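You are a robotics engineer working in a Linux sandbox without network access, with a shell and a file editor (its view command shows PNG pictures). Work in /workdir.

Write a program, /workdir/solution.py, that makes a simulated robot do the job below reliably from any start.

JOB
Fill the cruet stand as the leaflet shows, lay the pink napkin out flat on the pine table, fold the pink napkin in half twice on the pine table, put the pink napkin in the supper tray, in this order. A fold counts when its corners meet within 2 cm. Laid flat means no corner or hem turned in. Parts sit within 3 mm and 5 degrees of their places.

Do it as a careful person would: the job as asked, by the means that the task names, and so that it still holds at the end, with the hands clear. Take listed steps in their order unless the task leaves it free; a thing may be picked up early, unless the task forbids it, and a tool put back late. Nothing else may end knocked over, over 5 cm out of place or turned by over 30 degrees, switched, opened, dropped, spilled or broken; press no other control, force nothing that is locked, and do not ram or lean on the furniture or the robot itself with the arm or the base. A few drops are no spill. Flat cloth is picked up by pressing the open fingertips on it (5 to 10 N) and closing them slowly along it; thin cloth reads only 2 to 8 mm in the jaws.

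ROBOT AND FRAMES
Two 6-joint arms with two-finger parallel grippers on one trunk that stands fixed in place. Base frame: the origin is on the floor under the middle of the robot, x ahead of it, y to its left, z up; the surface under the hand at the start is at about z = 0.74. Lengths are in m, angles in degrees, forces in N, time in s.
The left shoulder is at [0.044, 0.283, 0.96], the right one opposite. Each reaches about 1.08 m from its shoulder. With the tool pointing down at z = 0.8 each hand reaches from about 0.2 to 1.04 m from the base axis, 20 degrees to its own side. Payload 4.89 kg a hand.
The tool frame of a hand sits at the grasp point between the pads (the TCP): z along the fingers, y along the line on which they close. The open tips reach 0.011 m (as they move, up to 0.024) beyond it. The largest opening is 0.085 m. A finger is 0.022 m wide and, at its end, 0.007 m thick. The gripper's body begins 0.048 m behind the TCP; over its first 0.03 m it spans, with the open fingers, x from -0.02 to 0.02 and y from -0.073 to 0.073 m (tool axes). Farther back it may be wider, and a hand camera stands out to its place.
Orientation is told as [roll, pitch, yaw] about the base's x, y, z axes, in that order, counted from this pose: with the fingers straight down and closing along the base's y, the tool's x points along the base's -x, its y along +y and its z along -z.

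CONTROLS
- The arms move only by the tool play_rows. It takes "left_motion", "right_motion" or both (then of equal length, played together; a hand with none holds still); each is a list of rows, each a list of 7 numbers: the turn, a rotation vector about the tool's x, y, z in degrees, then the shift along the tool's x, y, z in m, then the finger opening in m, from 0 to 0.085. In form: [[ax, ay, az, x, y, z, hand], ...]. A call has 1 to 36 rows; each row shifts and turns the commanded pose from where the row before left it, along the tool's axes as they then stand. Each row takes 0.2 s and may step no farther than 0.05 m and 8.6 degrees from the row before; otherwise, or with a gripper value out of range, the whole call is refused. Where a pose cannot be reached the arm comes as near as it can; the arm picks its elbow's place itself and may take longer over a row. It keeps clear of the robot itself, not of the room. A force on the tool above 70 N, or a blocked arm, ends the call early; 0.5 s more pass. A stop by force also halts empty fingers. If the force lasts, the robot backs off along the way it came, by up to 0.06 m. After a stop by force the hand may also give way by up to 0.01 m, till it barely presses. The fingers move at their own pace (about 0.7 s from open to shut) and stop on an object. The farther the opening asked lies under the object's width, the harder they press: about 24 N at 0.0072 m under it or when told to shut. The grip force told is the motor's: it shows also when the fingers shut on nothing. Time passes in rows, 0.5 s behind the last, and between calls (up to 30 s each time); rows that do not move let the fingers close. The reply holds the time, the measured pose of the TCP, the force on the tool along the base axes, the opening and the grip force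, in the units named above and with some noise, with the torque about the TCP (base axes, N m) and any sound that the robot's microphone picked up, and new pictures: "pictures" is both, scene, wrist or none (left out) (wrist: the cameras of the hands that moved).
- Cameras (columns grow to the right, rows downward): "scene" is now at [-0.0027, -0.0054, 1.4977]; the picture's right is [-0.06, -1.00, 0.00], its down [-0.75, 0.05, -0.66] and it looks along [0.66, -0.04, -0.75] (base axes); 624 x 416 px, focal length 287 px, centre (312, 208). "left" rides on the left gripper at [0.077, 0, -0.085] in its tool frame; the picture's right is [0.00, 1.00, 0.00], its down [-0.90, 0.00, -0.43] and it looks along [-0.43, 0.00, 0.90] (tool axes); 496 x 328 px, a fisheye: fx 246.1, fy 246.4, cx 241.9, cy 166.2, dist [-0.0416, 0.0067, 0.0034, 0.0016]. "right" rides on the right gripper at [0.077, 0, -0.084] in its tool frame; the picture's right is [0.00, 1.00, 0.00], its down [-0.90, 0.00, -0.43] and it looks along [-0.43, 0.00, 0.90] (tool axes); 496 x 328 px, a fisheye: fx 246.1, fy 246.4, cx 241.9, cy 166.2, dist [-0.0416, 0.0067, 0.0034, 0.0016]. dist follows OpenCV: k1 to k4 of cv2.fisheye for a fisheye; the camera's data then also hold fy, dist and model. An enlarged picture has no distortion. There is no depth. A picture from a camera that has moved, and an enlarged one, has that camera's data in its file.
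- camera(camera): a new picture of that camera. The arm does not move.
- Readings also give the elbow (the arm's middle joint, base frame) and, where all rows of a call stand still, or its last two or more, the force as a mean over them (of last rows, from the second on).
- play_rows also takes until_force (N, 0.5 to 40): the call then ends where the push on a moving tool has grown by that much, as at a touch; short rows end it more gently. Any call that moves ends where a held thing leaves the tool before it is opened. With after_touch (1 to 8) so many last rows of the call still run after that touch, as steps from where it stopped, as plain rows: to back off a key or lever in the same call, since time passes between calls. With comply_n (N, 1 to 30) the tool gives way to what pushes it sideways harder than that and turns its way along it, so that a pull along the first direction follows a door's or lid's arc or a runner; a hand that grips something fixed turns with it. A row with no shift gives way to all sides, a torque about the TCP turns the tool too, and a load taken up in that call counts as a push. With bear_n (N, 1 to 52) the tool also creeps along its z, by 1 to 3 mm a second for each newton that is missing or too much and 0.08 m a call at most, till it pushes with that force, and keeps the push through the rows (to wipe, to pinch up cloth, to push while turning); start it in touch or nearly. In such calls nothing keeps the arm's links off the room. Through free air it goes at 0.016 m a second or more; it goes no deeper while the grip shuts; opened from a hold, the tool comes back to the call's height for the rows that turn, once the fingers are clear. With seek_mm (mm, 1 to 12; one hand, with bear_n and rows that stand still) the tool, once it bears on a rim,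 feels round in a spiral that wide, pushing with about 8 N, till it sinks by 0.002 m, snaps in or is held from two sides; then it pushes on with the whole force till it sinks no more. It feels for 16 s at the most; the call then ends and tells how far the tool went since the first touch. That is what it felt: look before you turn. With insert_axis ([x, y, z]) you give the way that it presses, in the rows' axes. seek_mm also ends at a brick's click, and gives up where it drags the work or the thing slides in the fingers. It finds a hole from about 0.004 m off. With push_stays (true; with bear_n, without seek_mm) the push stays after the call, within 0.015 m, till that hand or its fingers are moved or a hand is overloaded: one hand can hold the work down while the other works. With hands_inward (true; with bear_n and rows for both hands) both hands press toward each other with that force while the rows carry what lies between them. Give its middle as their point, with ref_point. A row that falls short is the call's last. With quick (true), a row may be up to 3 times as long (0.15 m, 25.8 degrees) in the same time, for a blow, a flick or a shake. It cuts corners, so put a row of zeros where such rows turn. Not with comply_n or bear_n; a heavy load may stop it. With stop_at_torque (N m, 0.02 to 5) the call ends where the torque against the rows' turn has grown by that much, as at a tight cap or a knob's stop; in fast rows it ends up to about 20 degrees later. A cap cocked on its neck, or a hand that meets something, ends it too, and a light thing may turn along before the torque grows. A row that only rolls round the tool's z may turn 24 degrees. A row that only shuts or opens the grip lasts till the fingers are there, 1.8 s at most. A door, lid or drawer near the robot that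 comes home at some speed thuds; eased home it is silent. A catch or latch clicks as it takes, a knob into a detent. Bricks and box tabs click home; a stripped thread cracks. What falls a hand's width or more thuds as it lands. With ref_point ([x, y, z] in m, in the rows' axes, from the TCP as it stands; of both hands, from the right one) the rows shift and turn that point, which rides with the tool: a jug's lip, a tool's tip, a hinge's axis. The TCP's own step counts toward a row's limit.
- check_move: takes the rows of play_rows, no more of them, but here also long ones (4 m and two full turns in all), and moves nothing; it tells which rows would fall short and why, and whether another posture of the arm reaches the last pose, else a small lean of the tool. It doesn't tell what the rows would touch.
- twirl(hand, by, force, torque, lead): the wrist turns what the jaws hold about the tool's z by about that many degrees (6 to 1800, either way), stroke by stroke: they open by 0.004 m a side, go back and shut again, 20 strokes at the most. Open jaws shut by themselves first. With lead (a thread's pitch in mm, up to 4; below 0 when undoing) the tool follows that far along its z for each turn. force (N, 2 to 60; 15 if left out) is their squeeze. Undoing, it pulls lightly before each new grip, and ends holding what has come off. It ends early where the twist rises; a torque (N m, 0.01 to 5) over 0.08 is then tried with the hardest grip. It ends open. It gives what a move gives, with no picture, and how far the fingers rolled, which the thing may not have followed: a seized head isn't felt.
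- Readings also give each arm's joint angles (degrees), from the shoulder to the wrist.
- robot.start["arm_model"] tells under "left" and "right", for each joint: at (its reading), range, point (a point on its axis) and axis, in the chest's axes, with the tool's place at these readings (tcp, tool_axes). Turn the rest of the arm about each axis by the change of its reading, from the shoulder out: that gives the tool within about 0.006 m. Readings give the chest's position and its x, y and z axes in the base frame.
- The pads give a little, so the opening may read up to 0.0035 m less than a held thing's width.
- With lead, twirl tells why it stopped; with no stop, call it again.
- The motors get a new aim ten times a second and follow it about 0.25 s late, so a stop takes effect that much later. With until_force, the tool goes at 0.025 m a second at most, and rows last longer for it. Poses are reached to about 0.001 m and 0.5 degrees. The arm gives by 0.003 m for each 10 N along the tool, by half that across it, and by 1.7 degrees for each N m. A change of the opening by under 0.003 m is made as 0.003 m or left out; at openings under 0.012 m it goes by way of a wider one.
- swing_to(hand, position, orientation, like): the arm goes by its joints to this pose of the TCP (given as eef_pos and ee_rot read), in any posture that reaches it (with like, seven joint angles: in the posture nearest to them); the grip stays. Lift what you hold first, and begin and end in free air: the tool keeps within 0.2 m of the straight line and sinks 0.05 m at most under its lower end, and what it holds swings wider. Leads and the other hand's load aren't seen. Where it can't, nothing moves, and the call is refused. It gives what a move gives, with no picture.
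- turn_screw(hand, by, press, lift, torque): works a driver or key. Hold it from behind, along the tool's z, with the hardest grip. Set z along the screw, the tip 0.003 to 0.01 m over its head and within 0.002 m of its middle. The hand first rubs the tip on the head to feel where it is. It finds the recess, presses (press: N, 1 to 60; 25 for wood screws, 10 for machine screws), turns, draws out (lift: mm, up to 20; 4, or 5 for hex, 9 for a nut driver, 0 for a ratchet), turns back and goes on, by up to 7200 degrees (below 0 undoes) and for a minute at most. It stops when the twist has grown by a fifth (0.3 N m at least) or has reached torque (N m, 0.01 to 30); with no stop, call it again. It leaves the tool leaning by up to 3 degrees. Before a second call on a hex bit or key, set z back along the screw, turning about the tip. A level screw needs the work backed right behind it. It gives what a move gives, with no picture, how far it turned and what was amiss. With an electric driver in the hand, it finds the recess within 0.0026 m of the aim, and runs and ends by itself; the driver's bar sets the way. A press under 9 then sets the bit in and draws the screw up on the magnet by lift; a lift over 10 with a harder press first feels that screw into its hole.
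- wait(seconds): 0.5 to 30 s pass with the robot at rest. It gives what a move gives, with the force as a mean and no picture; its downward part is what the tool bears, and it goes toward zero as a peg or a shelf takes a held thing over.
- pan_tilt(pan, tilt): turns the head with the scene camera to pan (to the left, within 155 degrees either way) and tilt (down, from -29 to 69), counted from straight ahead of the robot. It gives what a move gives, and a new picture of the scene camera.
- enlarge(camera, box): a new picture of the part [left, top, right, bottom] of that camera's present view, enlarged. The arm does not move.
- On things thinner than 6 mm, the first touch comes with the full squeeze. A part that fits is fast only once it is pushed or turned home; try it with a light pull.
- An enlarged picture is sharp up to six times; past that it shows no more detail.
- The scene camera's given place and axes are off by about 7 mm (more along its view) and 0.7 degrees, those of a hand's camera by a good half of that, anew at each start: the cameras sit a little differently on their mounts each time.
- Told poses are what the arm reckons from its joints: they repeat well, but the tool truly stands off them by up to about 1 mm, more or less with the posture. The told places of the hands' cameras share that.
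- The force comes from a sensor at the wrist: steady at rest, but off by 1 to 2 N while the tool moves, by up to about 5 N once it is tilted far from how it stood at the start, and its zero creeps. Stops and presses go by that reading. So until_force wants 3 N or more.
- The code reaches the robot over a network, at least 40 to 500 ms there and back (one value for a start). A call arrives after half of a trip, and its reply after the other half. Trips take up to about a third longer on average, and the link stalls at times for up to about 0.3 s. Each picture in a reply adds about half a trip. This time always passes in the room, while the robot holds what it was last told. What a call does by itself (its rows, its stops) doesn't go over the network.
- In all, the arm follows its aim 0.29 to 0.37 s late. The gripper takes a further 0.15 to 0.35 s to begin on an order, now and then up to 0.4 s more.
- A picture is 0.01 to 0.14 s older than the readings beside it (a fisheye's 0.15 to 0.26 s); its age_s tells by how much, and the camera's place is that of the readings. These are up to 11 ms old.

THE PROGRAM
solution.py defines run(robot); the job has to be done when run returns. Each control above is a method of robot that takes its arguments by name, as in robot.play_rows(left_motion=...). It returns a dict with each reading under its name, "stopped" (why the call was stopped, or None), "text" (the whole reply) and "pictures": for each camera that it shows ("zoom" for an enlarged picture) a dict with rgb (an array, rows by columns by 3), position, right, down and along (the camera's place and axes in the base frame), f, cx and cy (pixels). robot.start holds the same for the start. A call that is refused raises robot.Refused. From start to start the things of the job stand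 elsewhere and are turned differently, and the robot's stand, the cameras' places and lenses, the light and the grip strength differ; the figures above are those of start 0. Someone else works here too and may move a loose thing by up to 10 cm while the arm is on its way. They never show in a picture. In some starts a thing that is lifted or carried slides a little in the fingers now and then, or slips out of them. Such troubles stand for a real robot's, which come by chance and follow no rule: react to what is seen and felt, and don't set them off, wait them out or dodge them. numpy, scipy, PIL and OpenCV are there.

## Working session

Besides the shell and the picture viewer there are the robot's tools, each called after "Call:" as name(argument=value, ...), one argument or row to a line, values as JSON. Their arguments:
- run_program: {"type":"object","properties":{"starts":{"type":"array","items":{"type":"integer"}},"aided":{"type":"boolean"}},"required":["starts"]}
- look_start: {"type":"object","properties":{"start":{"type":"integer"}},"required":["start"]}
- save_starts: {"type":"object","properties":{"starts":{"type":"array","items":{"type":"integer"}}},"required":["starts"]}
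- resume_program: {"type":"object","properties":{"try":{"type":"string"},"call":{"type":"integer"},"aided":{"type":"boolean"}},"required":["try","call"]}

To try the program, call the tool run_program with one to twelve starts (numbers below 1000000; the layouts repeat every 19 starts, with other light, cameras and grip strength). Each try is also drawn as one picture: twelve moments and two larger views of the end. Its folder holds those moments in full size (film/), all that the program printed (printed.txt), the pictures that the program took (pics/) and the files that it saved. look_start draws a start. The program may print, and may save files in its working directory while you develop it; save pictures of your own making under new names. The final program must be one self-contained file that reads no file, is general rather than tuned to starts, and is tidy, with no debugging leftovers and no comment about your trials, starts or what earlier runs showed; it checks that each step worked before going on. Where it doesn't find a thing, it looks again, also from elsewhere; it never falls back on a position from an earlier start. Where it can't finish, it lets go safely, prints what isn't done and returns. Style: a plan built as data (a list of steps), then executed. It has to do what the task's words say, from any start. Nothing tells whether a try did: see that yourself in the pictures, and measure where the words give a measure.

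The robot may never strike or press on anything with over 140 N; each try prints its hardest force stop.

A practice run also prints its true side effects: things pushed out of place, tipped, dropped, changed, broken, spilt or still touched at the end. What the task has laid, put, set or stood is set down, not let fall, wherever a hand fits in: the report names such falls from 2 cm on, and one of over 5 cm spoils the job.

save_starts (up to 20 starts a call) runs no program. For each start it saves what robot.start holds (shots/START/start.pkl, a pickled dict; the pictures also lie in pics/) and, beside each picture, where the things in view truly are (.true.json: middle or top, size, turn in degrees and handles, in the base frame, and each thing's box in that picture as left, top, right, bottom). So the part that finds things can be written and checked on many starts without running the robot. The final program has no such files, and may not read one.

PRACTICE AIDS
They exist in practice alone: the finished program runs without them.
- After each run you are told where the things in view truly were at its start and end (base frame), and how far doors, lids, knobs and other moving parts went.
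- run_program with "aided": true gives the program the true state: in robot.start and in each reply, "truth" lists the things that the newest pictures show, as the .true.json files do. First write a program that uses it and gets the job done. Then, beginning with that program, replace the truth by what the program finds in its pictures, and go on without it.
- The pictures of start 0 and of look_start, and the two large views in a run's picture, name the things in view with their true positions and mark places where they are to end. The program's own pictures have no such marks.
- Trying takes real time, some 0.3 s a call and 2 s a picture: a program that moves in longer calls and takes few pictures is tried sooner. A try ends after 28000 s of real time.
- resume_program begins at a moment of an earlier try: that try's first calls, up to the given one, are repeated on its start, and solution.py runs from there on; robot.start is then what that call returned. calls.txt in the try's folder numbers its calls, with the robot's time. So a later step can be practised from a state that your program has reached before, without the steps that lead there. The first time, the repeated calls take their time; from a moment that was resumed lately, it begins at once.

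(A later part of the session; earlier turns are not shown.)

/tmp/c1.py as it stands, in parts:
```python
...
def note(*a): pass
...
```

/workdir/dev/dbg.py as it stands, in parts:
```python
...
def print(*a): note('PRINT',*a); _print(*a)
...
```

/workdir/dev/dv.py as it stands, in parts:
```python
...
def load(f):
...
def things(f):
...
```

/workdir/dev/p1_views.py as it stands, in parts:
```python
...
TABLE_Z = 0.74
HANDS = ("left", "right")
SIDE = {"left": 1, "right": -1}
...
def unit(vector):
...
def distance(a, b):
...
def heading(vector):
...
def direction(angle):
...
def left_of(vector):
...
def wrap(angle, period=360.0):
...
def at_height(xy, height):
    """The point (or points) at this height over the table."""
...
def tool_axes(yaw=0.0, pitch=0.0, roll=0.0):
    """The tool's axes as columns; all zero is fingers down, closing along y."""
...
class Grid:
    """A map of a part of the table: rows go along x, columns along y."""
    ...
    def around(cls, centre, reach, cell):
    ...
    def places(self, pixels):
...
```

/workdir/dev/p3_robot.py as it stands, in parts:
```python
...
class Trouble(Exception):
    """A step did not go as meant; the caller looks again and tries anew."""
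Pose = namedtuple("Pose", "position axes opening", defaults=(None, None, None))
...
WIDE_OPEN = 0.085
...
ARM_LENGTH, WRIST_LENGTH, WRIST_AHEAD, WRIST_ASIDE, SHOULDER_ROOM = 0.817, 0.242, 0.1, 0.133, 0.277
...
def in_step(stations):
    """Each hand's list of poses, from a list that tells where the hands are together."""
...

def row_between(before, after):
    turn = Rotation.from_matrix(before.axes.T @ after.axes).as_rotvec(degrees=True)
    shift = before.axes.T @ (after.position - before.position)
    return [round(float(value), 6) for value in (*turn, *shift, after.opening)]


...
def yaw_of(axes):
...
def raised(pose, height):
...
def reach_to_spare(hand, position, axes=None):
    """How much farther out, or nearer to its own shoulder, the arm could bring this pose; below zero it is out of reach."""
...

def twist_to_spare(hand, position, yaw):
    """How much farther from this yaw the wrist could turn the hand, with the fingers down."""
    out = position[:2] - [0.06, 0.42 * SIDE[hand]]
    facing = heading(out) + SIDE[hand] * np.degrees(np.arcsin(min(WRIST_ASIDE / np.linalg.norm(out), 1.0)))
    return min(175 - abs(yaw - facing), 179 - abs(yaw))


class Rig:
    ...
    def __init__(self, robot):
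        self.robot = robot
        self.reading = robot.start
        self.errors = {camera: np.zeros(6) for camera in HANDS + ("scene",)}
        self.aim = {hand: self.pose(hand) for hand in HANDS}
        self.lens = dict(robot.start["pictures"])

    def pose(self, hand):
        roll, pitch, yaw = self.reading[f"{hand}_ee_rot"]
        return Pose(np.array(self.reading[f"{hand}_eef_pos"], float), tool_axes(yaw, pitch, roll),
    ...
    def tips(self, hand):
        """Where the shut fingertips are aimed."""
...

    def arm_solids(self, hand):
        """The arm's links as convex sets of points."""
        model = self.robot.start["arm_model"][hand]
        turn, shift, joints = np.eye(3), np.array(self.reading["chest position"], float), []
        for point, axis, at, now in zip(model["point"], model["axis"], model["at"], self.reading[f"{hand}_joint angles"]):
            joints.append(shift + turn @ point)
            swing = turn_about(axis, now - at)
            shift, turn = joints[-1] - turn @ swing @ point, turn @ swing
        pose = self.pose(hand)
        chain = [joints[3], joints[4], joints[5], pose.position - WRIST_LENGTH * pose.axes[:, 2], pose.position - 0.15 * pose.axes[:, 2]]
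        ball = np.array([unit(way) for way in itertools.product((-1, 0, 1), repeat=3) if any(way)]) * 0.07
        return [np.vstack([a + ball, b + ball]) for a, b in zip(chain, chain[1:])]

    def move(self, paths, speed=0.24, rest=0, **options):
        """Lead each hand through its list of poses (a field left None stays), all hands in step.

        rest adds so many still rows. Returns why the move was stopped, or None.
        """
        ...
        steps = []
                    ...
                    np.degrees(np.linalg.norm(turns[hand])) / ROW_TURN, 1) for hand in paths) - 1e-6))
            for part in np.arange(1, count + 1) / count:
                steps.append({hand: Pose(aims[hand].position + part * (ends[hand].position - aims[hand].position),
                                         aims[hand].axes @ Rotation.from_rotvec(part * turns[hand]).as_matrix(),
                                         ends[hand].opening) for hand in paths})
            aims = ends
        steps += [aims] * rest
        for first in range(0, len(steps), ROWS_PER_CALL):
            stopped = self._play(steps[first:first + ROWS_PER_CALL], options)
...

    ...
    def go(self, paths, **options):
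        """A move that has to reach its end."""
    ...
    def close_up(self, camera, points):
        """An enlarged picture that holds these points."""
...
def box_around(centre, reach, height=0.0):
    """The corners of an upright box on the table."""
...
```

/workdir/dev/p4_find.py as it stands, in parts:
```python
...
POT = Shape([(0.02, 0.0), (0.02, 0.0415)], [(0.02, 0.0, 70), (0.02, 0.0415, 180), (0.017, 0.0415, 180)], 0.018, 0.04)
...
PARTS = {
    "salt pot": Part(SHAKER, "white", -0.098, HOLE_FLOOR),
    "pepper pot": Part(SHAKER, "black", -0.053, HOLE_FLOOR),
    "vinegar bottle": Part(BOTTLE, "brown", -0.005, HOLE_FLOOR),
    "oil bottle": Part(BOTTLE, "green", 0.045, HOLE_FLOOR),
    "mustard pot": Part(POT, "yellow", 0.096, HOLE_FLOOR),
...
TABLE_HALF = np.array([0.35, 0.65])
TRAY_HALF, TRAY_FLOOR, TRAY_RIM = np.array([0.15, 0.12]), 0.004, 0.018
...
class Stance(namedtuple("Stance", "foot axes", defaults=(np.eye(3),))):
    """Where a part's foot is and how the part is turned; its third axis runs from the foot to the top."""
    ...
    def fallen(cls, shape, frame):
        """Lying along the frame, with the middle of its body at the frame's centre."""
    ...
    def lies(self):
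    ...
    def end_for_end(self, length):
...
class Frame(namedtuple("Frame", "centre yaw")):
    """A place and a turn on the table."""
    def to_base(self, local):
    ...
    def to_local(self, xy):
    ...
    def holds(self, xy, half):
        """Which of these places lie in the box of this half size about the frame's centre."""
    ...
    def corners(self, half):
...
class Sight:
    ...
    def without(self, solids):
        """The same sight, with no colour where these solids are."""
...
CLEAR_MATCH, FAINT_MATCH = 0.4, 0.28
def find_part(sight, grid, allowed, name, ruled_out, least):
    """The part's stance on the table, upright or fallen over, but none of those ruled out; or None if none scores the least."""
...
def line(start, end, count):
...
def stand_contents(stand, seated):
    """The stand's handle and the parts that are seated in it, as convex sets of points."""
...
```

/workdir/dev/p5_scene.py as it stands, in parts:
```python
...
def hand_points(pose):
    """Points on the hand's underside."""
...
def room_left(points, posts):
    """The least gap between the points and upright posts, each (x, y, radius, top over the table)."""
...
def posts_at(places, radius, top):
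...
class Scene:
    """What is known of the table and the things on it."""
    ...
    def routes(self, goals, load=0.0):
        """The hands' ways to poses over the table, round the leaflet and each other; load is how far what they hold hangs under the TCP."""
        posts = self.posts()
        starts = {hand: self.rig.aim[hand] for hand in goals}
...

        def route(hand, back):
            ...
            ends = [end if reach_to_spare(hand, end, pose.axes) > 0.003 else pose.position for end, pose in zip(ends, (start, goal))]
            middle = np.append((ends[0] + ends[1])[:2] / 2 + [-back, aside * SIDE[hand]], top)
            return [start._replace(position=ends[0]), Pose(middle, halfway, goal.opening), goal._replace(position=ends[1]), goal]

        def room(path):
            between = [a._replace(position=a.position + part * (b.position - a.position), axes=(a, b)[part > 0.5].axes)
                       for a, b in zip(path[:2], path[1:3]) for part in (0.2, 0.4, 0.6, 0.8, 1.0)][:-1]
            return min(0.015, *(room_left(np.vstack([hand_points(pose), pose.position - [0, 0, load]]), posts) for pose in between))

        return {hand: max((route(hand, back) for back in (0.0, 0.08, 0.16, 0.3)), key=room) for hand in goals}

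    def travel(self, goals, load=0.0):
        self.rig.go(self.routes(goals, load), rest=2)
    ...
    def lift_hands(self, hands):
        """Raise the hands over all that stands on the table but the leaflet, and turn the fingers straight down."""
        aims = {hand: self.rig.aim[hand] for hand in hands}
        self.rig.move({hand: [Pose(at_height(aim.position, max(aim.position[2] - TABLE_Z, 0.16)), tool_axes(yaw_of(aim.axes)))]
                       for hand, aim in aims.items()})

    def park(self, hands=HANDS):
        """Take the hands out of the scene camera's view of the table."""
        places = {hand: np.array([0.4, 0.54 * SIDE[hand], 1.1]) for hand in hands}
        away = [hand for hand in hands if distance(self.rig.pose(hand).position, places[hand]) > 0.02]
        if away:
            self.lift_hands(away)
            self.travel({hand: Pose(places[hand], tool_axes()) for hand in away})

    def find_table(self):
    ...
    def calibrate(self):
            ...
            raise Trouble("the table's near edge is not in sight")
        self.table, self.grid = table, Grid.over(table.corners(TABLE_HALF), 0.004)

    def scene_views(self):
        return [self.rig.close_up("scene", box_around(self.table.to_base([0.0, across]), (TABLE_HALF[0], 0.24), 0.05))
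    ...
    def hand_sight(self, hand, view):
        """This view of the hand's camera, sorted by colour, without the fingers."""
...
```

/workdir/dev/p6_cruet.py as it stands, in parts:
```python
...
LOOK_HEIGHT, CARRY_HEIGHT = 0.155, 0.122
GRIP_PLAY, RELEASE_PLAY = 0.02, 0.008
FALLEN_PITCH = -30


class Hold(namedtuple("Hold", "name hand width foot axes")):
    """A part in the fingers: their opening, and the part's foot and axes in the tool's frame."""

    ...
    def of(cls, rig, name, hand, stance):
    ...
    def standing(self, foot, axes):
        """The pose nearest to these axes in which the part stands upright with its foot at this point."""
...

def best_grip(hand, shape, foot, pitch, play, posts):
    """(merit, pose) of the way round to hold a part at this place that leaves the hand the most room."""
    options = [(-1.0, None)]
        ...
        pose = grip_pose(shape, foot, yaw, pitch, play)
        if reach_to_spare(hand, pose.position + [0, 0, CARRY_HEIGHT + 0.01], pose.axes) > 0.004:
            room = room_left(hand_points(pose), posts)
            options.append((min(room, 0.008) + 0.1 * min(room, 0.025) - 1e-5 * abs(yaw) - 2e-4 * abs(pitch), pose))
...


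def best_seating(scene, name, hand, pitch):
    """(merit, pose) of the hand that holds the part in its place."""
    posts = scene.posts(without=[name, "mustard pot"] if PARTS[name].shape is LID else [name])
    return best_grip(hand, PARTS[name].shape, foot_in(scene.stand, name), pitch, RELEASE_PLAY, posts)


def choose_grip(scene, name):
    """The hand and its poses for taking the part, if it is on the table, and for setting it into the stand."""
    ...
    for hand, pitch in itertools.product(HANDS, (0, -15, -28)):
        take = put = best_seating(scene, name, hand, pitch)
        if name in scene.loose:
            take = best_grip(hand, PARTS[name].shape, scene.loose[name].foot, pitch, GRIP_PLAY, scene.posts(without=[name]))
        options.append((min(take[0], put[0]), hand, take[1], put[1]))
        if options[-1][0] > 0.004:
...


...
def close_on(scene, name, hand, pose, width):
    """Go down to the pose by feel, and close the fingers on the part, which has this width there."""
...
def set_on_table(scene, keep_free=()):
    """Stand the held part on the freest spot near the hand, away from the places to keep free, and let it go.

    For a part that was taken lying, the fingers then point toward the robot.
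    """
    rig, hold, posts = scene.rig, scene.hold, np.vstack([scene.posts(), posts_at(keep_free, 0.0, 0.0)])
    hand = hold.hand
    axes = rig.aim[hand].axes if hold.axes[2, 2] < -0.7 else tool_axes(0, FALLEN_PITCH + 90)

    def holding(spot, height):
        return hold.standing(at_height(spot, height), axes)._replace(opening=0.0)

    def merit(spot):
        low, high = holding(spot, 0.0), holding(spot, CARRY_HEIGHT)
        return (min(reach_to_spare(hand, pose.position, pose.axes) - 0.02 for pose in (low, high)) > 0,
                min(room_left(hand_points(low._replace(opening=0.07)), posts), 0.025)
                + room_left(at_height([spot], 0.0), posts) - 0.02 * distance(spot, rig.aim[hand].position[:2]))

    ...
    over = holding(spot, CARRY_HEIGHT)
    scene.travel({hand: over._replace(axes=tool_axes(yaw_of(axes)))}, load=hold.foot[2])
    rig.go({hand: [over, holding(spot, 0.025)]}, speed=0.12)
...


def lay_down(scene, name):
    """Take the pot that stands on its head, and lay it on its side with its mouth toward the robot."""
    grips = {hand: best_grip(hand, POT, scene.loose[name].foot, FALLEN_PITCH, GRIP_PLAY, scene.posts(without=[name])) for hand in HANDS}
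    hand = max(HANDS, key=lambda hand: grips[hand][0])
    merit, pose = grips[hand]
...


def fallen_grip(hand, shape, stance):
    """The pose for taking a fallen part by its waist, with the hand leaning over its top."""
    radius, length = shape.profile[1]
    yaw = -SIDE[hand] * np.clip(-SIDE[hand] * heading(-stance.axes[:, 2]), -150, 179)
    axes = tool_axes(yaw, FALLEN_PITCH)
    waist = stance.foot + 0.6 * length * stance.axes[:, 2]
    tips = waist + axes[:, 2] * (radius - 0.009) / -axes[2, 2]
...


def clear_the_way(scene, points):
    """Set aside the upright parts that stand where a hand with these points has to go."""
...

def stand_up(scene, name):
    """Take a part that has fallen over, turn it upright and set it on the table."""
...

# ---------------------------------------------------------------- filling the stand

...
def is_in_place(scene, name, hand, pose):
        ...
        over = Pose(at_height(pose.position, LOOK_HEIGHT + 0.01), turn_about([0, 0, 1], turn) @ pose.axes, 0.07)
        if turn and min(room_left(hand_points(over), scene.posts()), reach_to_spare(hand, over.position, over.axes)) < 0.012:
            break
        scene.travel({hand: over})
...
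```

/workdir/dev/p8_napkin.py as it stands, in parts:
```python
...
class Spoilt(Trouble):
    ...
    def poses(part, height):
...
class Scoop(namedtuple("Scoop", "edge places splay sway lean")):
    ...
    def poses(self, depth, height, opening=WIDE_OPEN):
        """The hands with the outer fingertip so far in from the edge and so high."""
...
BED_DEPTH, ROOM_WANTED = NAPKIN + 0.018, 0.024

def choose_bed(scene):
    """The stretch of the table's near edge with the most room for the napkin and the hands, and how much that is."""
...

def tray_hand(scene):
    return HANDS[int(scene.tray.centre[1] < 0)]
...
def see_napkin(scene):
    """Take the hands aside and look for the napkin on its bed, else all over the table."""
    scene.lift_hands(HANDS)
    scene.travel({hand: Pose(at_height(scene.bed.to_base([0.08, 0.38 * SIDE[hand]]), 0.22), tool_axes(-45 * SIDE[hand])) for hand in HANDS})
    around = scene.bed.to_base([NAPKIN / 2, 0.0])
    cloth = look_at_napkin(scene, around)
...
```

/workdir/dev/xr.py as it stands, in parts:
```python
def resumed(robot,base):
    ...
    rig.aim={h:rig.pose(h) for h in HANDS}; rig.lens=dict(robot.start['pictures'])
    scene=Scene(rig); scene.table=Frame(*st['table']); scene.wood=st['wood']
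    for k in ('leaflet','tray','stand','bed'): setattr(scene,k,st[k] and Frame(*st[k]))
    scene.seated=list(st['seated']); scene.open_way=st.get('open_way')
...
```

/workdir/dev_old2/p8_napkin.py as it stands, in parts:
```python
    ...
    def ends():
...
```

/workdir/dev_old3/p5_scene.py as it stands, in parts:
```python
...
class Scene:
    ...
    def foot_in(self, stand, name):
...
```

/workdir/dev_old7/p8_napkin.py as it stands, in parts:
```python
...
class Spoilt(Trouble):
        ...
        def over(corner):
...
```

```bash
cd /workdir && python3 - <<'E'
import re
def sub(f,a,b):
    s=open(f).read(); assert s.count(a)==1,(f,a,s.count(a)); open(f,'w').write(s.replace(a,b))
f='dev/p3_robot.py'
sub(f,'''def row_between(before, after):
''','''def pose_between(before, after, part):
    turn = Rotation.from_matrix(before.axes.T @ after.axes).as_rotvec()
    return Pose(before.position + part * (after.position - before.position),
                before.axes @ Rotation.from_rotvec(part * turn).as_matrix(), after.opening)


def row_between(before, after):
''')
sub(f,'''def twist_to_spare(hand, position, yaw):
    """How much farther from this yaw the wrist could turn the hand, with the fingers down."""
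    out = position[:2] - [0.06, 0.42 * SIDE[hand]]
    facing = heading(out) + SIDE[hand] * np.degrees(np.arcsin(min(WRIST_ASIDE / np.linalg.norm(out), 1.0)))
    return min(175 - abs(yaw - facing), 179 - abs(yaw))
''','''def arm_heading(hand, wrist):
    """The way that the arm points with its wrist over this place."""
    out = wrist[:2] - [0.06, 0.42 * SIDE[hand]]
    return heading(out) + SIDE[hand] * np.degrees(np.arcsin(min(WRIST_ASIDE / np.linalg.norm(out), 1.0)))


def twist_to_spare(hand, position, yaw):
    """How much farther from this yaw the wrist could turn the hand, with the fingers down."""
    return min(175 - abs(yaw - arm_heading(hand, position)), 179 - abs(yaw))


def arm_knuckles(hand, pose):
    """The middles of the parts that stand out most: the wrist, the camera, the fingers' links and the forearm's end."""
    points = pose.position + np.array([[0, 0, -WRIST_LENGTH], [0.045, 0, -0.09], [0, 0.02, -0.04], [0, -0.02, -0.04]]) @ pose.axes.T
    across = np.append(left_of(direction(arm_heading(hand, points[0]))), 0.0)
    return np.vstack([points, points[0] + WRIST_AHEAD * unit(np.cross(across, pose.axes[:, 2])) + WRIST_ASIDE * SIDE[hand] * across])
''')
sub(f,'''        self.lens = dict(robot.start["pictures"])

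''','''        self.lens = dict(robot.start["pictures"])
        self.bound = None                               # a wall stands a little to the left of this frame's first axis

''')
sub(f,'''    def arm_solids(self, hand):
''','''    def wall_room(self, hand, pose):
        """How much nearer to the wall the arm may come than it does in this pose."""
        return -float(self.bound.to_local(arm_knuckles(hand, pose))[:, 1].max()) if self.bound else 1.0

    def spare(self, hand, pose):
        """How much play the arm's reach and the wall leave round this pose."""
        return min(reach_to_spare(hand, pose.position, pose.axes), self.wall_room(hand, pose) - 0.008)

    def off_the_wall(self, hand, pose):
        """The pose, moved to the right if the arm would be too near the wall."""
        return pose._replace(position=pose.position + [0, 1.5 * min(self.wall_room(hand, pose) - 0.012, 0.0), 0])

    def arm_solids(self, hand):
''')
sub(f,'''            for part in np.arange(1, count + 1) / count:
                steps.append({hand: Pose(aims[hand].position + part * (ends[hand].position - aims[hand].position),
                                         aims[hand].axes @ Rotation.from_rotvec(part * turns[hand]).as_matrix(),
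                                         ends[hand].opening) for hand in paths})
            aims = ends
        steps += [aims] * rest
''','''            steps += [{hand: pose_between(aims[hand], ends[hand], part) for hand in paths} for part in np.arange(1, count + 1) / count]
            aims = ends
        for hand, path in in_step(steps).items():
            if min(self.wall_room(hand, pose) for pose in path) < min(self.wall_room(hand, self.aim[hand]), 0.0) - 0.003:
                raise Trouble(f"the {hand} arm would come too near the wall")
        steps += [aims] * rest
''')
f='dev/p5_scene.py'
sub(f,'''            middle = np.append((ends[0] + ends[1])[:2] / 2 + [-back, aside * SIDE[hand]], top)
            return [start._replace(position=ends[0]), Pose(middle, halfway, goal.opening), goal._replace(position=ends[1]), goal]

        def room(path):
            between = [a._replace(position=a.position + part * (b.position - a.position), axes=(a, b)[part > 0.5].axes)
                       for a, b in zip(path[:2], path[1:3]) for part in (0.2, 0.4, 0.6, 0.8, 1.0)][:-1]
            return min(0.015, *(room_left(np.vstack([hand_points(pose), pose.position - [0, 0, load]]), posts) for pose in between))
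''','''            middle = np.append((ends[0] + ends[1])[:2] / 2 + [-back, aside * SIDE[hand]], top)
            paths = ([start._replace(position=ends[0]), Pose(middle - [0, inward, 0], halfway, goal.opening),
                      goal._replace(position=ends[1]), goal] for inward in (0.0, 0.06, 0.12, 0.18))
            return max(paths, key=lambda path: min(0.0, *(self.rig.wall_room(hand, pose) for pose in crossing(path))))

        def crossing(path):
            return [pose_between(a, b, part) for a, b in zip(path[:2], path[1:3]) for part in (0.2, 0.4, 0.6, 0.8, 1.0)][:-1]

        def room(path):
            return min(0.015, *(room_left(np.vstack([hand_points(pose), pose.position - [0, 0, load]]), posts) for pose in crossing(path)))
''')
sub(f,'''        """The hands' ways to poses over the table, round the leaflet and each other; load is how far what they hold hangs under the TCP."""
''','''        """The hands' ways to poses over the table, clear of the leaflet, the wall and each other.

        load is how far what they hold hangs under the TCP.
        """
''')
sub(f,'''        aims = {hand: self.rig.aim[hand] for hand in hands}
        self.rig.move({hand: [Pose(at_height(aim.position, max(aim.position[2] - TABLE_Z, 0.16)), tool_axes(yaw_of(aim.axes)))]
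                       for hand, aim in aims.items()})
''','''        poses = {hand: Pose(at_height(aim.position, max(aim.position[2] - TABLE_Z, 0.16)), tool_axes(yaw_of(aim.axes)))
                 for hand, aim in self.rig.aim.items()}
        self.rig.move({hand: [self.rig.off_the_wall(hand, poses[hand])] for hand in hands})
''')
sub(f,'''        places = {hand: np.array([0.4, 0.54 * SIDE[hand], 1.1]) for hand in hands}
        away = [hand for hand in hands if distance(self.rig.pose(hand).position, places[hand]) > 0.02]
        if away:
            self.lift_hands(away)
            self.travel({hand: Pose(places[hand], tool_axes()) for hand in away})
''','''        poses = {hand: self.rig.off_the_wall(hand, Pose(np.array([0.4, 0.54 * SIDE[hand], 1.1]), tool_axes())) for hand in hands}
        away = [hand for hand in hands if distance(self.rig.pose(hand).position, poses[hand].position) > 0.02]
        if away:
            self.lift_hands(away)
            self.travel({hand: poses[hand] for hand in away})
''')
sub(f,'''        self.table, self.grid = table, Grid.over(table.corners(TABLE_HALF), 0.004)
''','''        self.table, self.grid = table, Grid.over(table.corners(TABLE_HALF), 0.004)
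        rig.bound = Frame(table.to_base([0.0, TABLE_HALF[1]]), table.yaw)
''')
f='dev/p6_cruet.py'
sub(f,'''FALLEN_PITCH = -30
''','''FALLEN_PITCH = -30

# The pitch and roll with which a hand may take a fallen part; only the first lets it turn the part upright.
FALLEN_LEANS = ((FALLEN_PITCH, 0), (0, 0), (-15, 0), (15, 0), (30, 0), (0, 15), (0, -15))
''')
sub(f,'''def best_grip(hand, shape, foot, pitch, play, posts):
''','''def best_grip(rig, hand, shape, foot, pitch, play, posts):
''')
sub(f,'''        if reach_to_spare(hand, pose.position + [0, 0, CARRY_HEIGHT + 0.01], pose.axes) > 0.004:
''','''        if rig.spare(hand, raised(pose, CARRY_HEIGHT + 0.01)) > 0.004:
''')
sub(f,'''    return best_grip(hand, PARTS[name].shape, foot_in(scene.stand, name), pitch, RELEASE_PLAY, posts)
''','''    return best_grip(scene.rig, hand, PARTS[name].shape, foot_in(scene.stand, name), pitch, RELEASE_PLAY, posts)


def best_taking(scene, name, hand, pitch):
    """(merit, pose) of the hand that takes the part where it stands."""
    return best_grip(scene.rig, hand, PARTS[name].shape, scene.loose[name].foot, pitch, GRIP_PLAY, scene.posts(without=[name]))
''')
sub(f,'''        take = put = best_seating(scene, name, hand, pitch)
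        if name in scene.loose:
            take = best_grip(hand, PARTS[name].shape, scene.loose[name].foot, pitch, GRIP_PLAY, scene.posts(without=[name]))
''','''        put = best_seating(scene, name, hand, pitch)
        take = best_taking(scene, name, hand, pitch) if name in scene.loose else put
''')
sub(f,'''    grips = {hand: best_grip(hand, POT, scene.loose[name].foot, FALLEN_PITCH, GRIP_PLAY, scene.posts(without=[name])) for hand in HANDS}
''','''    grips = {hand: best_taking(scene, name, hand, FALLEN_PITCH) for hand in HANDS}
''')
sub(f,'''    """Stand the held part on the freest spot near the hand, away from the places to keep free, and let it go.

    For a part that was taken lying, the fingers then point toward the robot.
    """
    rig, hold, posts = scene.rig, scene.hold, np.vstack([scene.posts(), posts_at(keep_free, 0.0, 0.0)])
    hand = hold.hand
    axes = rig.aim[hand].axes if hold.axes[2, 2] < -0.7 else tool_axes(0, FALLEN_PITCH + 90)

    def holding(spot, height):
        return hold.standing(at_height(spot, height), axes)._replace(opening=0.0)

    def merit(spot):
        low, high = holding(spot, 0.0), holding(spot, CARRY_HEIGHT)
        return (min(reach_to_spare(hand, pose.position, pose.axes) - 0.02 for pose in (low, high)) > 0,
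''','''    """Stand the held part on the freest spot near the hand, away from the places to keep free, and let it go with the hand unturned."""
    rig, hold, posts = scene.rig, scene.hold, np.vstack([scene.posts(), posts_at(keep_free, 0.0, 0.0)])
    hand = hold.hand

    def holding(spot, height):
        return hold.standing(at_height(spot, height), tool_axes())._replace(opening=0.0)

    def merit(spot):
        low, high = holding(spot, 0.0), holding(spot, CARRY_HEIGHT)
        return (min(rig.spare(hand, pose) for pose in (low, high, high._replace(axes=tool_axes()))) > 0.02,
''')
sub(f,'''over._replace(axes=tool_axes(yaw_of(axes)))''','''over._replace(axes=tool_axes())''')
sub(f,'''def fallen_grip(hand, shape, stance):
    """The pose for taking a fallen part by its waist, with the hand leaning over its top."""
    radius, length = shape.profile[1]
    yaw = -SIDE[hand] * np.clip(-SIDE[hand] * heading(-stance.axes[:, 2]), -150, 179)
    axes = tool_axes(yaw, FALLEN_PITCH)
''','''def fallen_grip(hand, shape, stance, pitch, roll):
    """The pose for taking a fallen part by its waist; at a pitch below zero the hand leans over its top."""
    radius, length = shape.profile[1]
    yaw = -SIDE[hand] * np.clip(-SIDE[hand] * heading(-stance.axes[:, 2]), -150, 179)
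    axes = tool_axes(yaw, pitch, roll)
''')
s=open(f).read(); a=s.index('def stand_up(scene, name):'); b=s.index('# ---------------------------------------------------------------- filling the stand')
s=s[:a]+'''def choose_fallen_grip(scene, name):
    """The hand and the pose for taking a fallen part, and whether they can turn it upright. Room counts before that."""
    stance, fixed, posts = scene.loose[name], scene.posts(without=scene.loose), scene.posts(without=[name])
    options = []
    for hand, lean in itertools.product(HANDS, FALLEN_LEANS):
        pose = fallen_grip(hand, PARTS[name].shape, stance, *lean)
        spare, points = scene.rig.spare(hand, raised(pose, CARRY_HEIGHT)), hand_points(pose)
        aligned = direction(yaw_of(pose.axes)) @ -stance.axes[:2, 2]
        options.append(((min(spare, 0.004), min(room_left(points, fixed), 0.0), min(room_left(points, posts), 0.0),
                         -FALLEN_LEANS.index(lean), min(spare, 0.05) + 0.025 * aligned), hand, pose, lean == FALLEN_LEANS[0]))
    merit, *choice = max(options, key=lambda option: option[0])
    note("fallen grip", merit, choice)
    if merit[0] < 0:
        raise Trouble(f"no hand can reach the fallen {name}")
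    return choice


def sight_fallen(scene, name):
    """Look at the fallen part from close by. Returns whether it lies there."""
    rig, expected = scene.rig, scene.loose[name]
    middle = at_height(expected.foot + 0.03 * expected.axes[:, 2], LOOK_HEIGHT)
    hand = max(HANDS, key=lambda hand: reach_to_spare(hand, middle))
    scene.park(set(HANDS) - {hand})
    scene.travel({hand: rig.off_the_wall(hand, Pose(middle, tool_axes(wrap(heading(expected.axes[:, 2]) + 90, 180)), WIDE_OPEN))})
    sight = scene.hand_sight(hand, rig.close_up(hand, box_around(middle, 0.11, 0.06))).without(stand_contents(scene.stand, scene.seated))
    stance = find_part(sight, Grid.around(middle, 0.08, 0.004), True, name, [], FAINT_MATCH)
    note("fallen", expected, stance)
    if not stance or not stance.lies():
        scene.ruled_out[name].append(expected)
        return False
    if PARTS[name].shape is POT and stance.axes[:, 2] @ expected.axes[:, 2] < 0:
        stance = stance.end_for_end(POT.profile[1][1])
    scene.loose[name] = stance
    return True


def take_fallen(scene, name, hand, pose):
    """Close the fingers on the fallen part. Returns how it lies once they have drawn it into line."""
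    rig, shape = scene.rig, PARTS[name].shape
    clear_the_way(scene, hand_points(pose))
    scene.park(set(HANDS) - {hand})
    scene.travel({hand: raised(pose, CARRY_HEIGHT)})
    rig.go({hand: [raised(pose, CARRY_HEIGHT), raised(pose, 0.09)]}, speed=0.12)
    close_on(scene, name, hand, pose, 2 * shape.profile[1][0])
    stance, aligned = scene.loose.pop(name), Frame(rig.tips(hand)[:2], yaw_of(pose.axes) + 180)
    body = aligned.to_local(stance.foot + stance.axes[:, 2] * shape.profile[1][1] / 2)
    return Stance.fallen(shape, Frame(aligned.to_base([body[0], 0.0]), aligned.yaw))


def stand_up(scene, name):
    """Turn a fallen part upright. Where the hand has no room to lean over it, it is first laid in the open, top toward the robot."""
    shape = PARTS[name].shape
    for _ in range(2):
        if not sight_fallen(scene, name):
            return
        hand, pose, turns_upright = choose_fallen_grip(scene, name)
        stance = take_fallen(scene, name, hand, pose)
        underside = Stance(at_height(stance.foot + stance.axes[:, 2] * shape.profile[-1][1] / 2, 0.0))
        scene.hold = Hold.of(scene.rig, name, hand, stance if turns_upright else underside)
        set_on_table(scene)
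        if turns_upright:
            return
        body = scene.loose[name].foot[:2] + [(shape.profile[-1][1] - shape.profile[1][1]) / 2, 0.0]
        scene.loose[name] = Stance.fallen(shape, Frame(body, 180.0))


'''+s[b:]
open(f,'w').write(s)
sub(f,'''        if turn and min(room_left(hand_points(over), scene.posts()), reach_to_spare(hand, over.position, over.axes)) < 0.012:
''','''        if turn and min(room_left(hand_points(over), scene.posts()), scene.rig.spare(hand, over)) < 0.012:
''')
f='dev/p8_napkin.py'
sub(f,'''    scene.lift_hands(HANDS)
    scene.travel({hand: Pose(at_height(scene.bed.to_base([0.08, 0.38 * SIDE[hand]]), 0.22), tool_axes(-45 * SIDE[hand])) for hand in HANDS})
''','''    aside = {hand: Pose(at_height(scene.bed.to_base([0.08, 0.38 * SIDE[hand]]), 0.22), tool_axes(-45 * SIDE[hand])) for hand in HANDS}
    scene.lift_hands(HANDS)
    scene.travel({hand: scene.rig.off_the_wall(hand, pose) for hand, pose in aside.items()})
''')
sub('dev/xr.py','''    scene=Scene(rig); scene.table=Frame(*st['table']); scene.wood=st['wood']
''','''    scene=Scene(rig); scene.table=Frame(*st['table']); scene.wood=st['wood']; rig.bound=Frame(scene.table.to_base([0.0,TABLE_HALF[1]]),scene.table.yaw)
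''')
E
grep -n "def fit_table" -A28 dev/p4*.py; grep -n "def find_table" -A28 dev/p4*.py; grep -n "halfway_between" dev/p*.py
```

```text
463:def fit_table(views, table):
464-    """The table's frame, set right by its near edge as these views from over the table show it; or None."""
465-    strip = Grid((-0.1, -0.5), (0.1, 0.5), 0.002)
466-    points = at_height(table.to_base(strip.xy - [TABLE_HALF[0], 0.0]), 0.0)
467-    seen = np.array([view.shows(points) for view in views])
468-    wood = np.array([sample(colour_shares(view)["wood"], view.project(points)) for view in views])
469-    profile = (wood * seen).sum((0, 2)) / np.maximum(seen.sum((0, 2)), 1)
470-    step = np.convolve(profile, [1] * 8 + [-1] * 8, "valid").argmax() + 7.5
471-    rough = strip.low[0] + step * strip.cell - TABLE_HALF[0]
472-    marks = []
473-    for view in views:
474-        middle = table.to_local(view.position)[1]
475-
476-        def outline(ends):
477-            return line(*at_height(table.to_base([[ends[0], middle - 0.15], [ends[1], middle + 0.15]]), 0.0), 60)
478-
479-        ends, support = Edges(view).fit(outline, [rough, rough], np.full(2, 0.006))
480-        if support > 0.8:
481-            marks.append((middle, ends.mean()))
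482-    if len(marks) < 2 or np.ptp([middle for middle, _ in marks]) < 0.2:
483-        return None
484-    across, depth = np.transpose(marks)
485-    slope, edge = least_squares(lambda values: np.polyval(values, across) - depth, [0.0, rough], loss="soft_l1", f_scale=0.0005).x
486-    return Frame(table.to_base([edge - 0.001 + TABLE_HALF[0], 0.0]), table.yaw - np.degrees(slope))
148:def find_table(view):
149-    """The frame of the pine table's top, or None. Its near edge merges with the apron, so the far one counts."""
150-    grid = Grid((0.2, -1.0), (1.5, 1.0), 0.005)
151-    rgb, seen = view.from_above(grid)
152-    colours = log_colours(rgb)
153-    middle = seen & (np.abs(grid.xy - [0.75, 0.0]) < [0.25, 0.5]).all(-1)
154-    wood = morph(seen & is_wood(colours - wood_colour(colours[middle])), cv2.MORPH_CLOSE, 2)
155-    labels, count = ndimage.label(morph(wood, cv2.MORPH_OPEN, 7))
156-    sizes = np.bincount(labels.ravel(), minlength=count + 1)[1:] * grid.cell ** 2
157-    if sizes.sum() < 0.3:
158-        return None
159-    top = np.isin(labels, 1 + np.flatnonzero(sizes > 0.03))
160-    centre, size, angle = cv2.minAreaRect(grid.xy[top].astype(np.float32))
161-    yaw = wrap(angle + (90 if size[0] > size[1] else 0), 180)
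162-    return Frame(np.array(centre) + direction(yaw) * (min(size) / 2 - TABLE_HALF[0]), yaw)
163-
164-
165-def match_boxes(grid, boxes, yaws):
166-    """The frame in which boxes, each (map, weight, low corner, high corner), have the highest weighted mean."""
167-    reach = int(max(np.linalg.norm(np.abs([low, high]).max(0)) for _, _, low, high in boxes) / grid.cell) + 1
168-    offsets = (np.moveaxis(np.indices((2 * reach + 1,) * 2), 0, -1) - reach) * grid.cell
169-    best = (-np.inf, None)
170-    for yaw in yaws:
171-        local = Frame(np.zeros(2), yaw).to_local(offsets)
172-        score = 0
173-        for share, weight, low, high in boxes:
174-            kernel = np.all((local >= low) & (local <= high), -1).astype(np.float32)
175-            score = score + weight * cv2.filter2D(share, -1, kernel / kernel.sum(), borderType=cv2.BORDER_CONSTANT)
176-        cell = np.unravel_index(np.argmax(score), grid.shape)
dev/p1_views.py:61:def halfway_between(first, second):
dev/p8_napkin.py:388:    turning = {hand: tips_at(halfway.to_base([0.0, span / 2 * SIDE[hand]]), 0.1, halfway_between(rig.aim[hand].axes, pose.axes))
```

```bash
cd /workdir && cat > /tmp/t.py <<'E'
exec(open('/workdir/dev/ds.py').read())
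out=[]
for f in sorted(glob.glob('runs/0[4-6]*/state.pkl')):
    st=pickle.load(open(f,'rb')); c,yaw=st['table']; ty=min((-0.07,-0.02,0.03,0.08),key=lambda t:abs(t-c[1]))
    out.append((f[5:-10],round((c[1]-ty)*1000,1),round(float(yaw),2)))
print(out)
E
python3 /tmp/t.py
cat > /tmp/g.py <<'E'
exec(open('/workdir/dev/ds.py').read())
def note(*a): pass
import re
class R(Rig):
    def __init__(s): s.bound=None
for run in sorted(glob.glob('runs/06[25]_*')):
    pass
# layouts from the shots: grips chosen with and without the wall
for s in range(19):
    th={}
    for f in glob.glob(f'shots/{s}/pics/*.true.json'):
        for k,v in things(f).items(): th.setdefault(k,{}).update(v)
    if any('middle' not in th.get(n,{}) for n in list(PARTS)+['cruet stand']): print(s,'incomplete',[n for n in PARTS if 'middle' not in th.get(n,{})]); continue
    sc=Scene(R()); t=th['pine table']['top']; sc.table=Frame(np.array(t[:2])-[0,0.005],0.0)
    st=th['cruet stand']; sc.stand=Frame(np.array(st['middle'][:2]),st.get('turn',st.get('turned',0)))
    sc.loose={n:Stance(at_height(th[n]['middle'],0.0)) for n in PARTS}
    line_=[]
    for n in PARTS:
        res=[]
        for b in (None,Frame(sc.table.to_base([0,0.65]),0.0)):
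            sc.rig.bound=b; h,take,put=choose_grip(sc,n); res.append((h[0],round(np.degrees(np.arccos(-take.axes[2,2]))),round(yaw_of(take.axes)),round(yaw_of(put.axes))))
        if res[0]!=res[1] or res[0][1]: line_.append((n,res))
        del sc.loose[n]; sc.seated.append(n)
    print(s,t[:2],line_)
E
python3 /tmp/g.py
```

```text
[('040_start14', np.float64(-15.0), -0.04), ('040_start18', np.float64(-20.0), 0.09), ('040_start2', np.float64(-20.0), -0.19), ('040_start5', np.float64(-20.0), 0.06), ('040_start6', np.float64(-10.0), -0.01), ('040_start8', np.float64(-17.0), 0.23), ('041_start5', np.float64(20.0), 0.0), ('042_start0', np.float64(-0.6), 0.22), ('042_start1', np.float64(-12.5), 0.04), ('042_start12', np.float64(8.0), -0.15), ('042_start16', np.float64(-10.0), 0.1), ('042_start5', np.float64(-20.0), 0.07), ('042_start7', np.float64(-0.0), 0.09), ('043_start7', np.float64(-0.0), 0.09), ('044_start7', np.float64(-0.0), 0.09), ('045_start7', np.float64(-0.0), 0.09), ('046_start0', np.float64(-0.7), 0.23), ('046_start1', np.float64(-12.5), 0.03), ('046_start12', np.float64(8.0), -0.16), ('046_start16', np.float64(-10.0), 0.1), ('046_start5', np.float64(-20.0), 0.07), ('046_start7', np.float64(-0.0), 0.09), ('047_start0', np.float64(-0.7), 0.23), ('047_start1', np.float64(-12.5), 0.04), ('047_start12', np.float64(8.0), -0.15), ('047_start16', np.float64(-10.0), 0.1), ('047_start17', np.float64(-7.5), 0.18), ('047_start5', np.float64(-20.0), 0.08), ('048_start11', np.float64(10.0), 0.04), ('048_start13', np.float64(-0.0), 0.25), ('048_start2', np.float64(-20.0), -0.18), ('048_start3', np.float64(-1.7), 0.12), ('048_start4', np.float64(-17.9), 0.14), ('048_start6', np.float64(-10.0), -0.0), ('049_start10', np.float64(-1.3), 0.18), ('049_start2', np.float64(-0.0),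 -0.2), ('049_start3', np.float64(-0.0), 0.11), ('049_start4', np.float64(-0.0), 0.09), ('049_start8', np.float64(-4.2), 0.22), ('049_start9', np.float64(-2.5), -0.05), ('050_start12', np.float64(-0.0), -0.16), ('050_start2', np.float64(-0.0), -0.19), ('050_start3', np.float64(-0.0), 0.13), ('050_start4', np.float64(-0.0), 0.12), ('050_start5', np.float64(-0.0), 0.09), ('050_start6', np.float64(-0.0), 0.02), ('051_start10', np.float64(-1.3), 0.19), ('051_start11', np.float64(-0.0), 0.02), ('051_start4', np.float64(-0.0), 0.1), ('051_start7', np.float64(0.1), 0.09), ('051_start8', np.float64(-4.3), 0.25), ('051_start9', np.float64(-2.5), -0.04), ('052_start4', np.float64(-0.0), 0.1), ('053_start4', np.float64(-0.0), 0.1), ('054_start4', np.float64(-0.0), 0.1), ('055_start4', np.float64(-0.0), 0.1), ('056_start4', np.float64(-0.0), 0.1), ('057_start4', np.float64(-0.0), 0.1), ('058_start13', np.float64(-2.5), 0.27), ('058_start14', np.float64(2.5), -0.03), ('058_start15', np.float64(-0.0), -0.11), ('058_start18', np.float64(-2.5), 0.08), ('058_start23', np.float64(2.5), 0.17), ('058_start36', np.float64(2.5), -0.1), ('059_start13', np.float64(-2.5), 0.27), ('060_start13', np.float64(-2.5), 0.27), ('061_start13', np.float64(-2.5), 0.27), ('062_start200', np.float64(-1.8), -0.06), ('063_start200', np.float64(-1.8), -0.06), ('064_start200', np.float64(-1.8), -0.06), ('065_start203', np.float64(-4.3), -0.06)]
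0 incomplete ['salt pot', 'pepper pot', 'vinegar bottle', 'oil bottle', 'mustard pot', 'mustard lid']
1 incomplete ['salt pot', 'pepper pot', 'vinegar bottle', 'oil bottle', 'mustard pot', 'mustard lid']
2 incomplete ['salt pot', 'pepper pot', 'vinegar bottle', 'oil bottle', 'mustard pot', 'mustard lid']
3 incomplete ['salt pot', 'pepper pot', 'vinegar bottle', 'oil bottle', 'mustard pot', 'mustard lid']
4 incomplete ['salt pot', 'pepper pot', 'vinegar bottle', 'oil bottle', 'mustard pot', 'mustard lid']
5 incomplete ['salt pot', 'pepper pot', 'vinegar bottle', 'oil bottle', 'mustard pot', 'mustard lid']
6 incomplete ['salt pot', 'pepper pot', 'vinegar bottle', 'oil bottle', 'mustard pot', 'mustard lid']
7 incomplete ['salt pot', 'pepper pot', 'vinegar bottle', 'oil bottle', 'mustard pot', 'mustard lid']
8 incomplete ['salt pot', 'pepper pot', 'vinegar bottle', 'oil bottle', 'mustard pot', 'mustard lid']
9 incomplete ['salt pot', 'pepper pot', 'vinegar bottle', 'oil bottle', 'mustard pot', 'mustard lid']
10 incomplete ['salt pot', 'pepper pot', 'vinegar bottle', 'oil bottle', 'mustard pot', 'mustard lid']
11 incomplete ['salt pot', 'pepper pot', 'vinegar bottle', 'oil bottle', 'mustard pot', 'mustard lid']
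12 incomplete ['salt pot', 'pepper pot', 'vinegar bottle', 'oil bottle', 'mustard pot', 'mustard lid']
13 incomplete ['salt pot', 'pepper pot', 'vinegar bottle', 'oil bottle', 'mustard pot', 'mustard lid']
14 incomplete ['salt pot', 'pepper pot', 'vinegar bottle', 'oil bottle', 'mustard pot', 'mustard lid']
15 incomplete ['salt pot', 'pepper pot', 'vinegar bottle', 'oil bottle', 'mustard pot', 'mustard lid']
16 incomplete ['salt pot', 'pepper pot', 'vinegar bottle', 'oil bottle', 'mustard pot', 'mustard lid']
17 incomplete ['salt pot', 'pepper pot', 'vinegar bottle', 'oil bottle', 'mustard pot', 'mustard lid']
18 incomplete ['salt pot', 'pepper pot', 'vinegar bottle', 'oil bottle', 'mustard pot', 'mustard lid']
```

```bash
cd /workdir && python3 - <<'E'
exec(open('/workdir/dev/ds.py').read())
f=glob.glob('shots/3/pics/*scene.true.json')[0]; th=things(f); print(th['salt pot'],th['cruet stand'],th['supper tray'])
E
```

```text
{'name': 'salt pot', 'centre': [0.854, 0.368, 0.773], 'size': [0.032, 0.032, 0.067], 'yaw': -83.0, 'tilt': 0, 'foot_top_z': [0.74, 0.807], 'box': [213, 156, 225, 173]} {'name': 'cruet stand', 'centre': [0.678, 0.243, 0.779], 'size': [0.25, 0.072, 0.078], 'yaw': -39.0, 'tilt': 0, 'foot_top_z': [0.74, 0.818], 'box': [208, 179, 280, 235]} {'name': 'supper tray', 'top': [0.765, -0.349, 0.744], 'size': [0.24, 0.3, 0.018], 'yaw': -72.0, 'centre': [0.765, -0.349, 0.749], 'tilt': 0, 'foot_top_z': [0.74, 0.758], 'box': [373, 156, 477, 230]}
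```

```bash
cd /workdir && cat > /tmp/g.py <<'E'
exec(open('/workdir/dev/ds.py').read())
def note(*a): pass
class R(Rig):
    def __init__(s): s.bound=None
def layout(s):
    th={}
    for f in glob.glob(f'shots/{s}/pics/*.true.json'):
        for k,v in things(f).items(): th.setdefault(k,{}).update(v)
    sc=Scene(R()); t=th['pine table']['top']; sc.table=Frame(np.array(t[:2])-[0,0.004],0.0)
    st=th['cruet stand']; sc.stand=Frame(np.array(st['centre'][:2]),st['yaw'])
    if 'supper tray' in th: sc.tray=Frame(np.array(th['supper tray']['top'][:2]),th['supper tray']['yaw']+90)
    sc.loose={n:Stance(at_height(th[n]['centre'],0.0)) for n in PARTS if n in th}
    return sc
if __name__=='__main__':
  for s in range(19):
    sc=layout(s); line_=[]
    for n in list(sc.loose):
        res=[]
        for b in (None,Frame(sc.table.to_base([0,0.65]),0.0)):
            sc.rig.bound=b; h,take,put=choose_grip(sc,n); res.append((h[0],round(np.degrees(np.arccos(-take.axes[2,2]))),round(yaw_of(take.axes)),round(yaw_of(put.axes))))
        if res[0]!=res[1] or res[0][1]: line_.append((n,res))
        del sc.loose[n]; sc.seated.append(n)
    print(s,sc.table.centre,len(sc.seated),line_)
E
python3 /tmp/g.py
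```

```text
0 [ 0.8   -0.074] 6 []
1 [ 0.8   -0.024] 6 []
2 [0.7   0.076] 6 []
3 [0.8   0.026] 6 []
4 [0.75  0.026] 6 []
5 [ 0.7   -0.074] 6 []
6 [0.75  0.076] 6 []
7 [ 0.85  -0.074] 6 []
8 [ 0.8   -0.074] 6 []
9 [ 0.8   -0.024] 6 []
10 [ 0.75  -0.074] 6 []
11 [0.8   0.026] 6 []
12 [0.8   0.076] 6 []
13 [ 0.75  -0.074] 6 []
14 [0.8   0.026] 6 []
15 [ 0.85  -0.074] 6 []
16 [ 0.75  -0.074] 6 []
17 [0.75  0.026] 6 []
18 [0.85  0.026] 6 []
```

```bash
cd /workdir && cat > /tmp/b.py <<'E'
__name__='x'
exec(open('/tmp/g.py').read())
src=open('dev/p8_napkin.py').read(); a=src.index('def choose_bed'); b=src.index('def tray_hand')
for s in range(19):
    sc=layout(s); sc.seated=list(PARTS); sc.loose={}; tray=sc.tray; res=[]
    for p in ('0.125','0.134'):
        exec(src[a:b].replace('0.125',p)); options=[]
        for shift in (0.0,0.06,0.09,0.12):
            sc.tray=Frame(tray.centre+[0,-shift],tray.yaw)
            if not shift or sc.table.holds(sc.tray.corners(TRAY_HALF),TABLE_HALF).all():
                bed,room=choose_bed(sc); options.append((min(room,ROOM_WANTED)-0.05*shift-0.003*(shift>0),shift,round(bed.centre[1],3),round(room,3)))
        res.append(max(options)[1:])
    print(s,sc.table.centre,res)
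E
python3 /tmp/b.py | sed 's/np.float64//g'; grep -h "sticks out" runs/05[0-8]*/log.txt | awk '{printf "%.1f ",$NF*1000}'; echo; grep -h "bites" runs/05[0-8]*/log.txt | cut -d']' -f2- | tr '\n' ';'
```

```text
0 [ 0.8   -0.074] [(0.12, (-0.16), 0.019), (0.12, (-0.16), 0.019)]
1 [ 0.8   -0.024] [(0.0, (0.0), 0.06), (0.0, (-0.01), 0.06)]
2 [0.7   0.076] [(0.0, (0.03), 0.042), (0.0, (0.03), 0.039)]
3 [0.8   0.026] [(0.0, (-0.04), 0.019), (0.0, (-0.04), 0.018)]
4 [0.75  0.026] [(0.0, (0.08), 0.024), (0.0, (0.08), 0.024)]
5 [ 0.7   -0.074] [(0.0, (-0.1), 0.024), (0.0, (-0.1), 0.018)]
6 [0.75  0.076] [(0.0, (0.1), 0.06), (0.0, (0.1), 0.06)]
7 [ 0.85  -0.074] [(0.0, (-0.07), 0.041), (0.0, (-0.08), 0.041)]
8 [ 0.8   -0.074] [(0.06, (-0.07), 0.037), (0.06, (-0.08), 0.037)]
9 [ 0.8   -0.024] [(0.12, (-0.12), 0.024), (0.06, (-0.06), 0.019)]
10 [ 0.75  -0.074] [(0.09, (-0.13), 0.024), (0.09, (-0.14), 0.024)]
11 [0.8   0.026] [(0.0, (0.02), 0.06), (0.0, (0.02), 0.06)]
12 [0.8   0.076] [(0.0, (0.04), 0.021), (0.0, (0.04), 0.02)]
13 [ 0.75  -0.074] [(0.0, (0.0), 0.06), (0.0, (0.0), 0.06)]
14 [0.8   0.026] [(0.0, (0.01), 0.051), (0.0, (0.01), 0.051)]
15 [ 0.85  -0.074] [(0.06, (-0.08), 0.026), (0.06, (-0.09), 0.026)]
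16 [ 0.75  -0.074] [(0.06, (-0.16), 0.02), (0.06, (-0.15), 0.011)]
17 [0.75  0.026] [(0.12, (-0.16), 0.025), (0.06, (-0.1), 0.019)]
18 [0.85  0.026] [(0.0, (0.08), 0.042), (0.0, (0.07), 0.035)]
20.5 11.5 19.0 19.0 19.0 22.0 17.0 19.5 18.5 21.5 19.5 19.5 23.5 21.0 20.0 19.0 20.0 23.0 18.0 19.5 20.0 20.0 16.0 21.0 22.0 17.5 
   bites [0.0303 0.0303] 0.059;   bites [0.0323 0.0298] 0.079;   bites [0.0268 0.0283] 0.058;   bites [0.0308 0.0308] 0.079;   bites [0.0273 0.0293] 0.077;   bites [0.0278 0.0303] 0.058;   bites [0.0263 0.0233] 0.059;   bites [0.0288 0.0298] 0.057;   bites [0.0273 0.0278] 0.058;   bites [0.0313 0.0313] 0.078;   bites [0.0278 0.0273] 0.058;   bites [0.0318 0.0318] 0.059;   bites [0.0278 0.0288] 0.059;   bites [0.0308 0.0313] 0.058;   bites [0.0308 0.0448] 0.078;   bites [0.0318 0.0313] 0.078;   bites [0.0273 0.0268] 0.058;   bites [0.0328 0.0298] 0.059;   bites [0.0278 0.0263] 0.058;   bites [0.0318 0.0288] 0.059;   bites [0.0268 0.0263] 0.077;   bites [0.0268 0.0308] 0.058;   bites [0.0297 0.0333] 0.078;   bites [0.0323 0.0303] 0.077;   bites [0.0297 0.0318] 0.078;   bites [0.0293 0.0333] 0.078;   bites [0.0323 0.0273] 0.077;   bites [0.029 0.028] 0.058;   bites [0.0325 0.0275] 0.077;   bites [0.0275 0.0285] 0.059;   bites [0.0315 0.029 ] 0.079;   bites [0.0285 0.0295] 0.06;   bites [0.03  0.031] 0.058;   bites [0.0285 0.0265] 0.077;   bites [0.0315 0.0285] 0.077;   bites [0.0275 0.0345] 0.058;   bites [0.0295 0.029 ] 0.078;   bites [0.025 0.029] 0.077;   bites [0.0285 0.03  ] 0.058;
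```

```bash
cd /workdir && cat > /tmp/c4.py <<'E'
import cv2,numpy as np,sys,os,glob,json
# the last pair of hand pictures before each half-folded zoom: the landing of the first fold
def crop(f,box=(190,110,300,215),s=1.5):
    im=cv2.imread(f)[box[1]:box[3],box[0]:box[2]]; im=cv2.resize(im,None,fx=s,fy=s,interpolation=cv2.INTER_CUBIC)
    return im
import pickle
res=pickle.load(open('/tmp/half.pkl','rb')); ims=[]
for d,fs,quad,sh,more in res:
    if not any(k in d for k in sys.argv[1:]): continue
    al=sorted(glob.glob(d+'/pics/*.png'),key=lambda f:(int(os.path.basename(f).split('_')[0]),f)); i=al.index(fs[0])
    l=[f for f in al[:i] if f.endswith('left.png')][-1]; r=[f for f in al[:i] if f.endswith('right.png')][-1]
    im=np.hstack([crop(l),crop(r),np.zeros((158,4,3),np.uint8)]); cv2.putText(im,os.path.basename(d)+' '+os.path.basename(l),(3,12),0,0.42,(255,0,0),1,cv2.LINE_AA); ims.append(im)
while len(ims)%6: ims.append(np.zeros_like(ims[0]))
cv2.imwrite('tmp/m.png',np.vstack([np.hstack(ims[i:i+6]) for i in range(0,len(ims),6)]))
E
python3 /tmp/c4.py 051_ 052_ 056_ 058_ 062_ 065_
```

```text
(no output)
```

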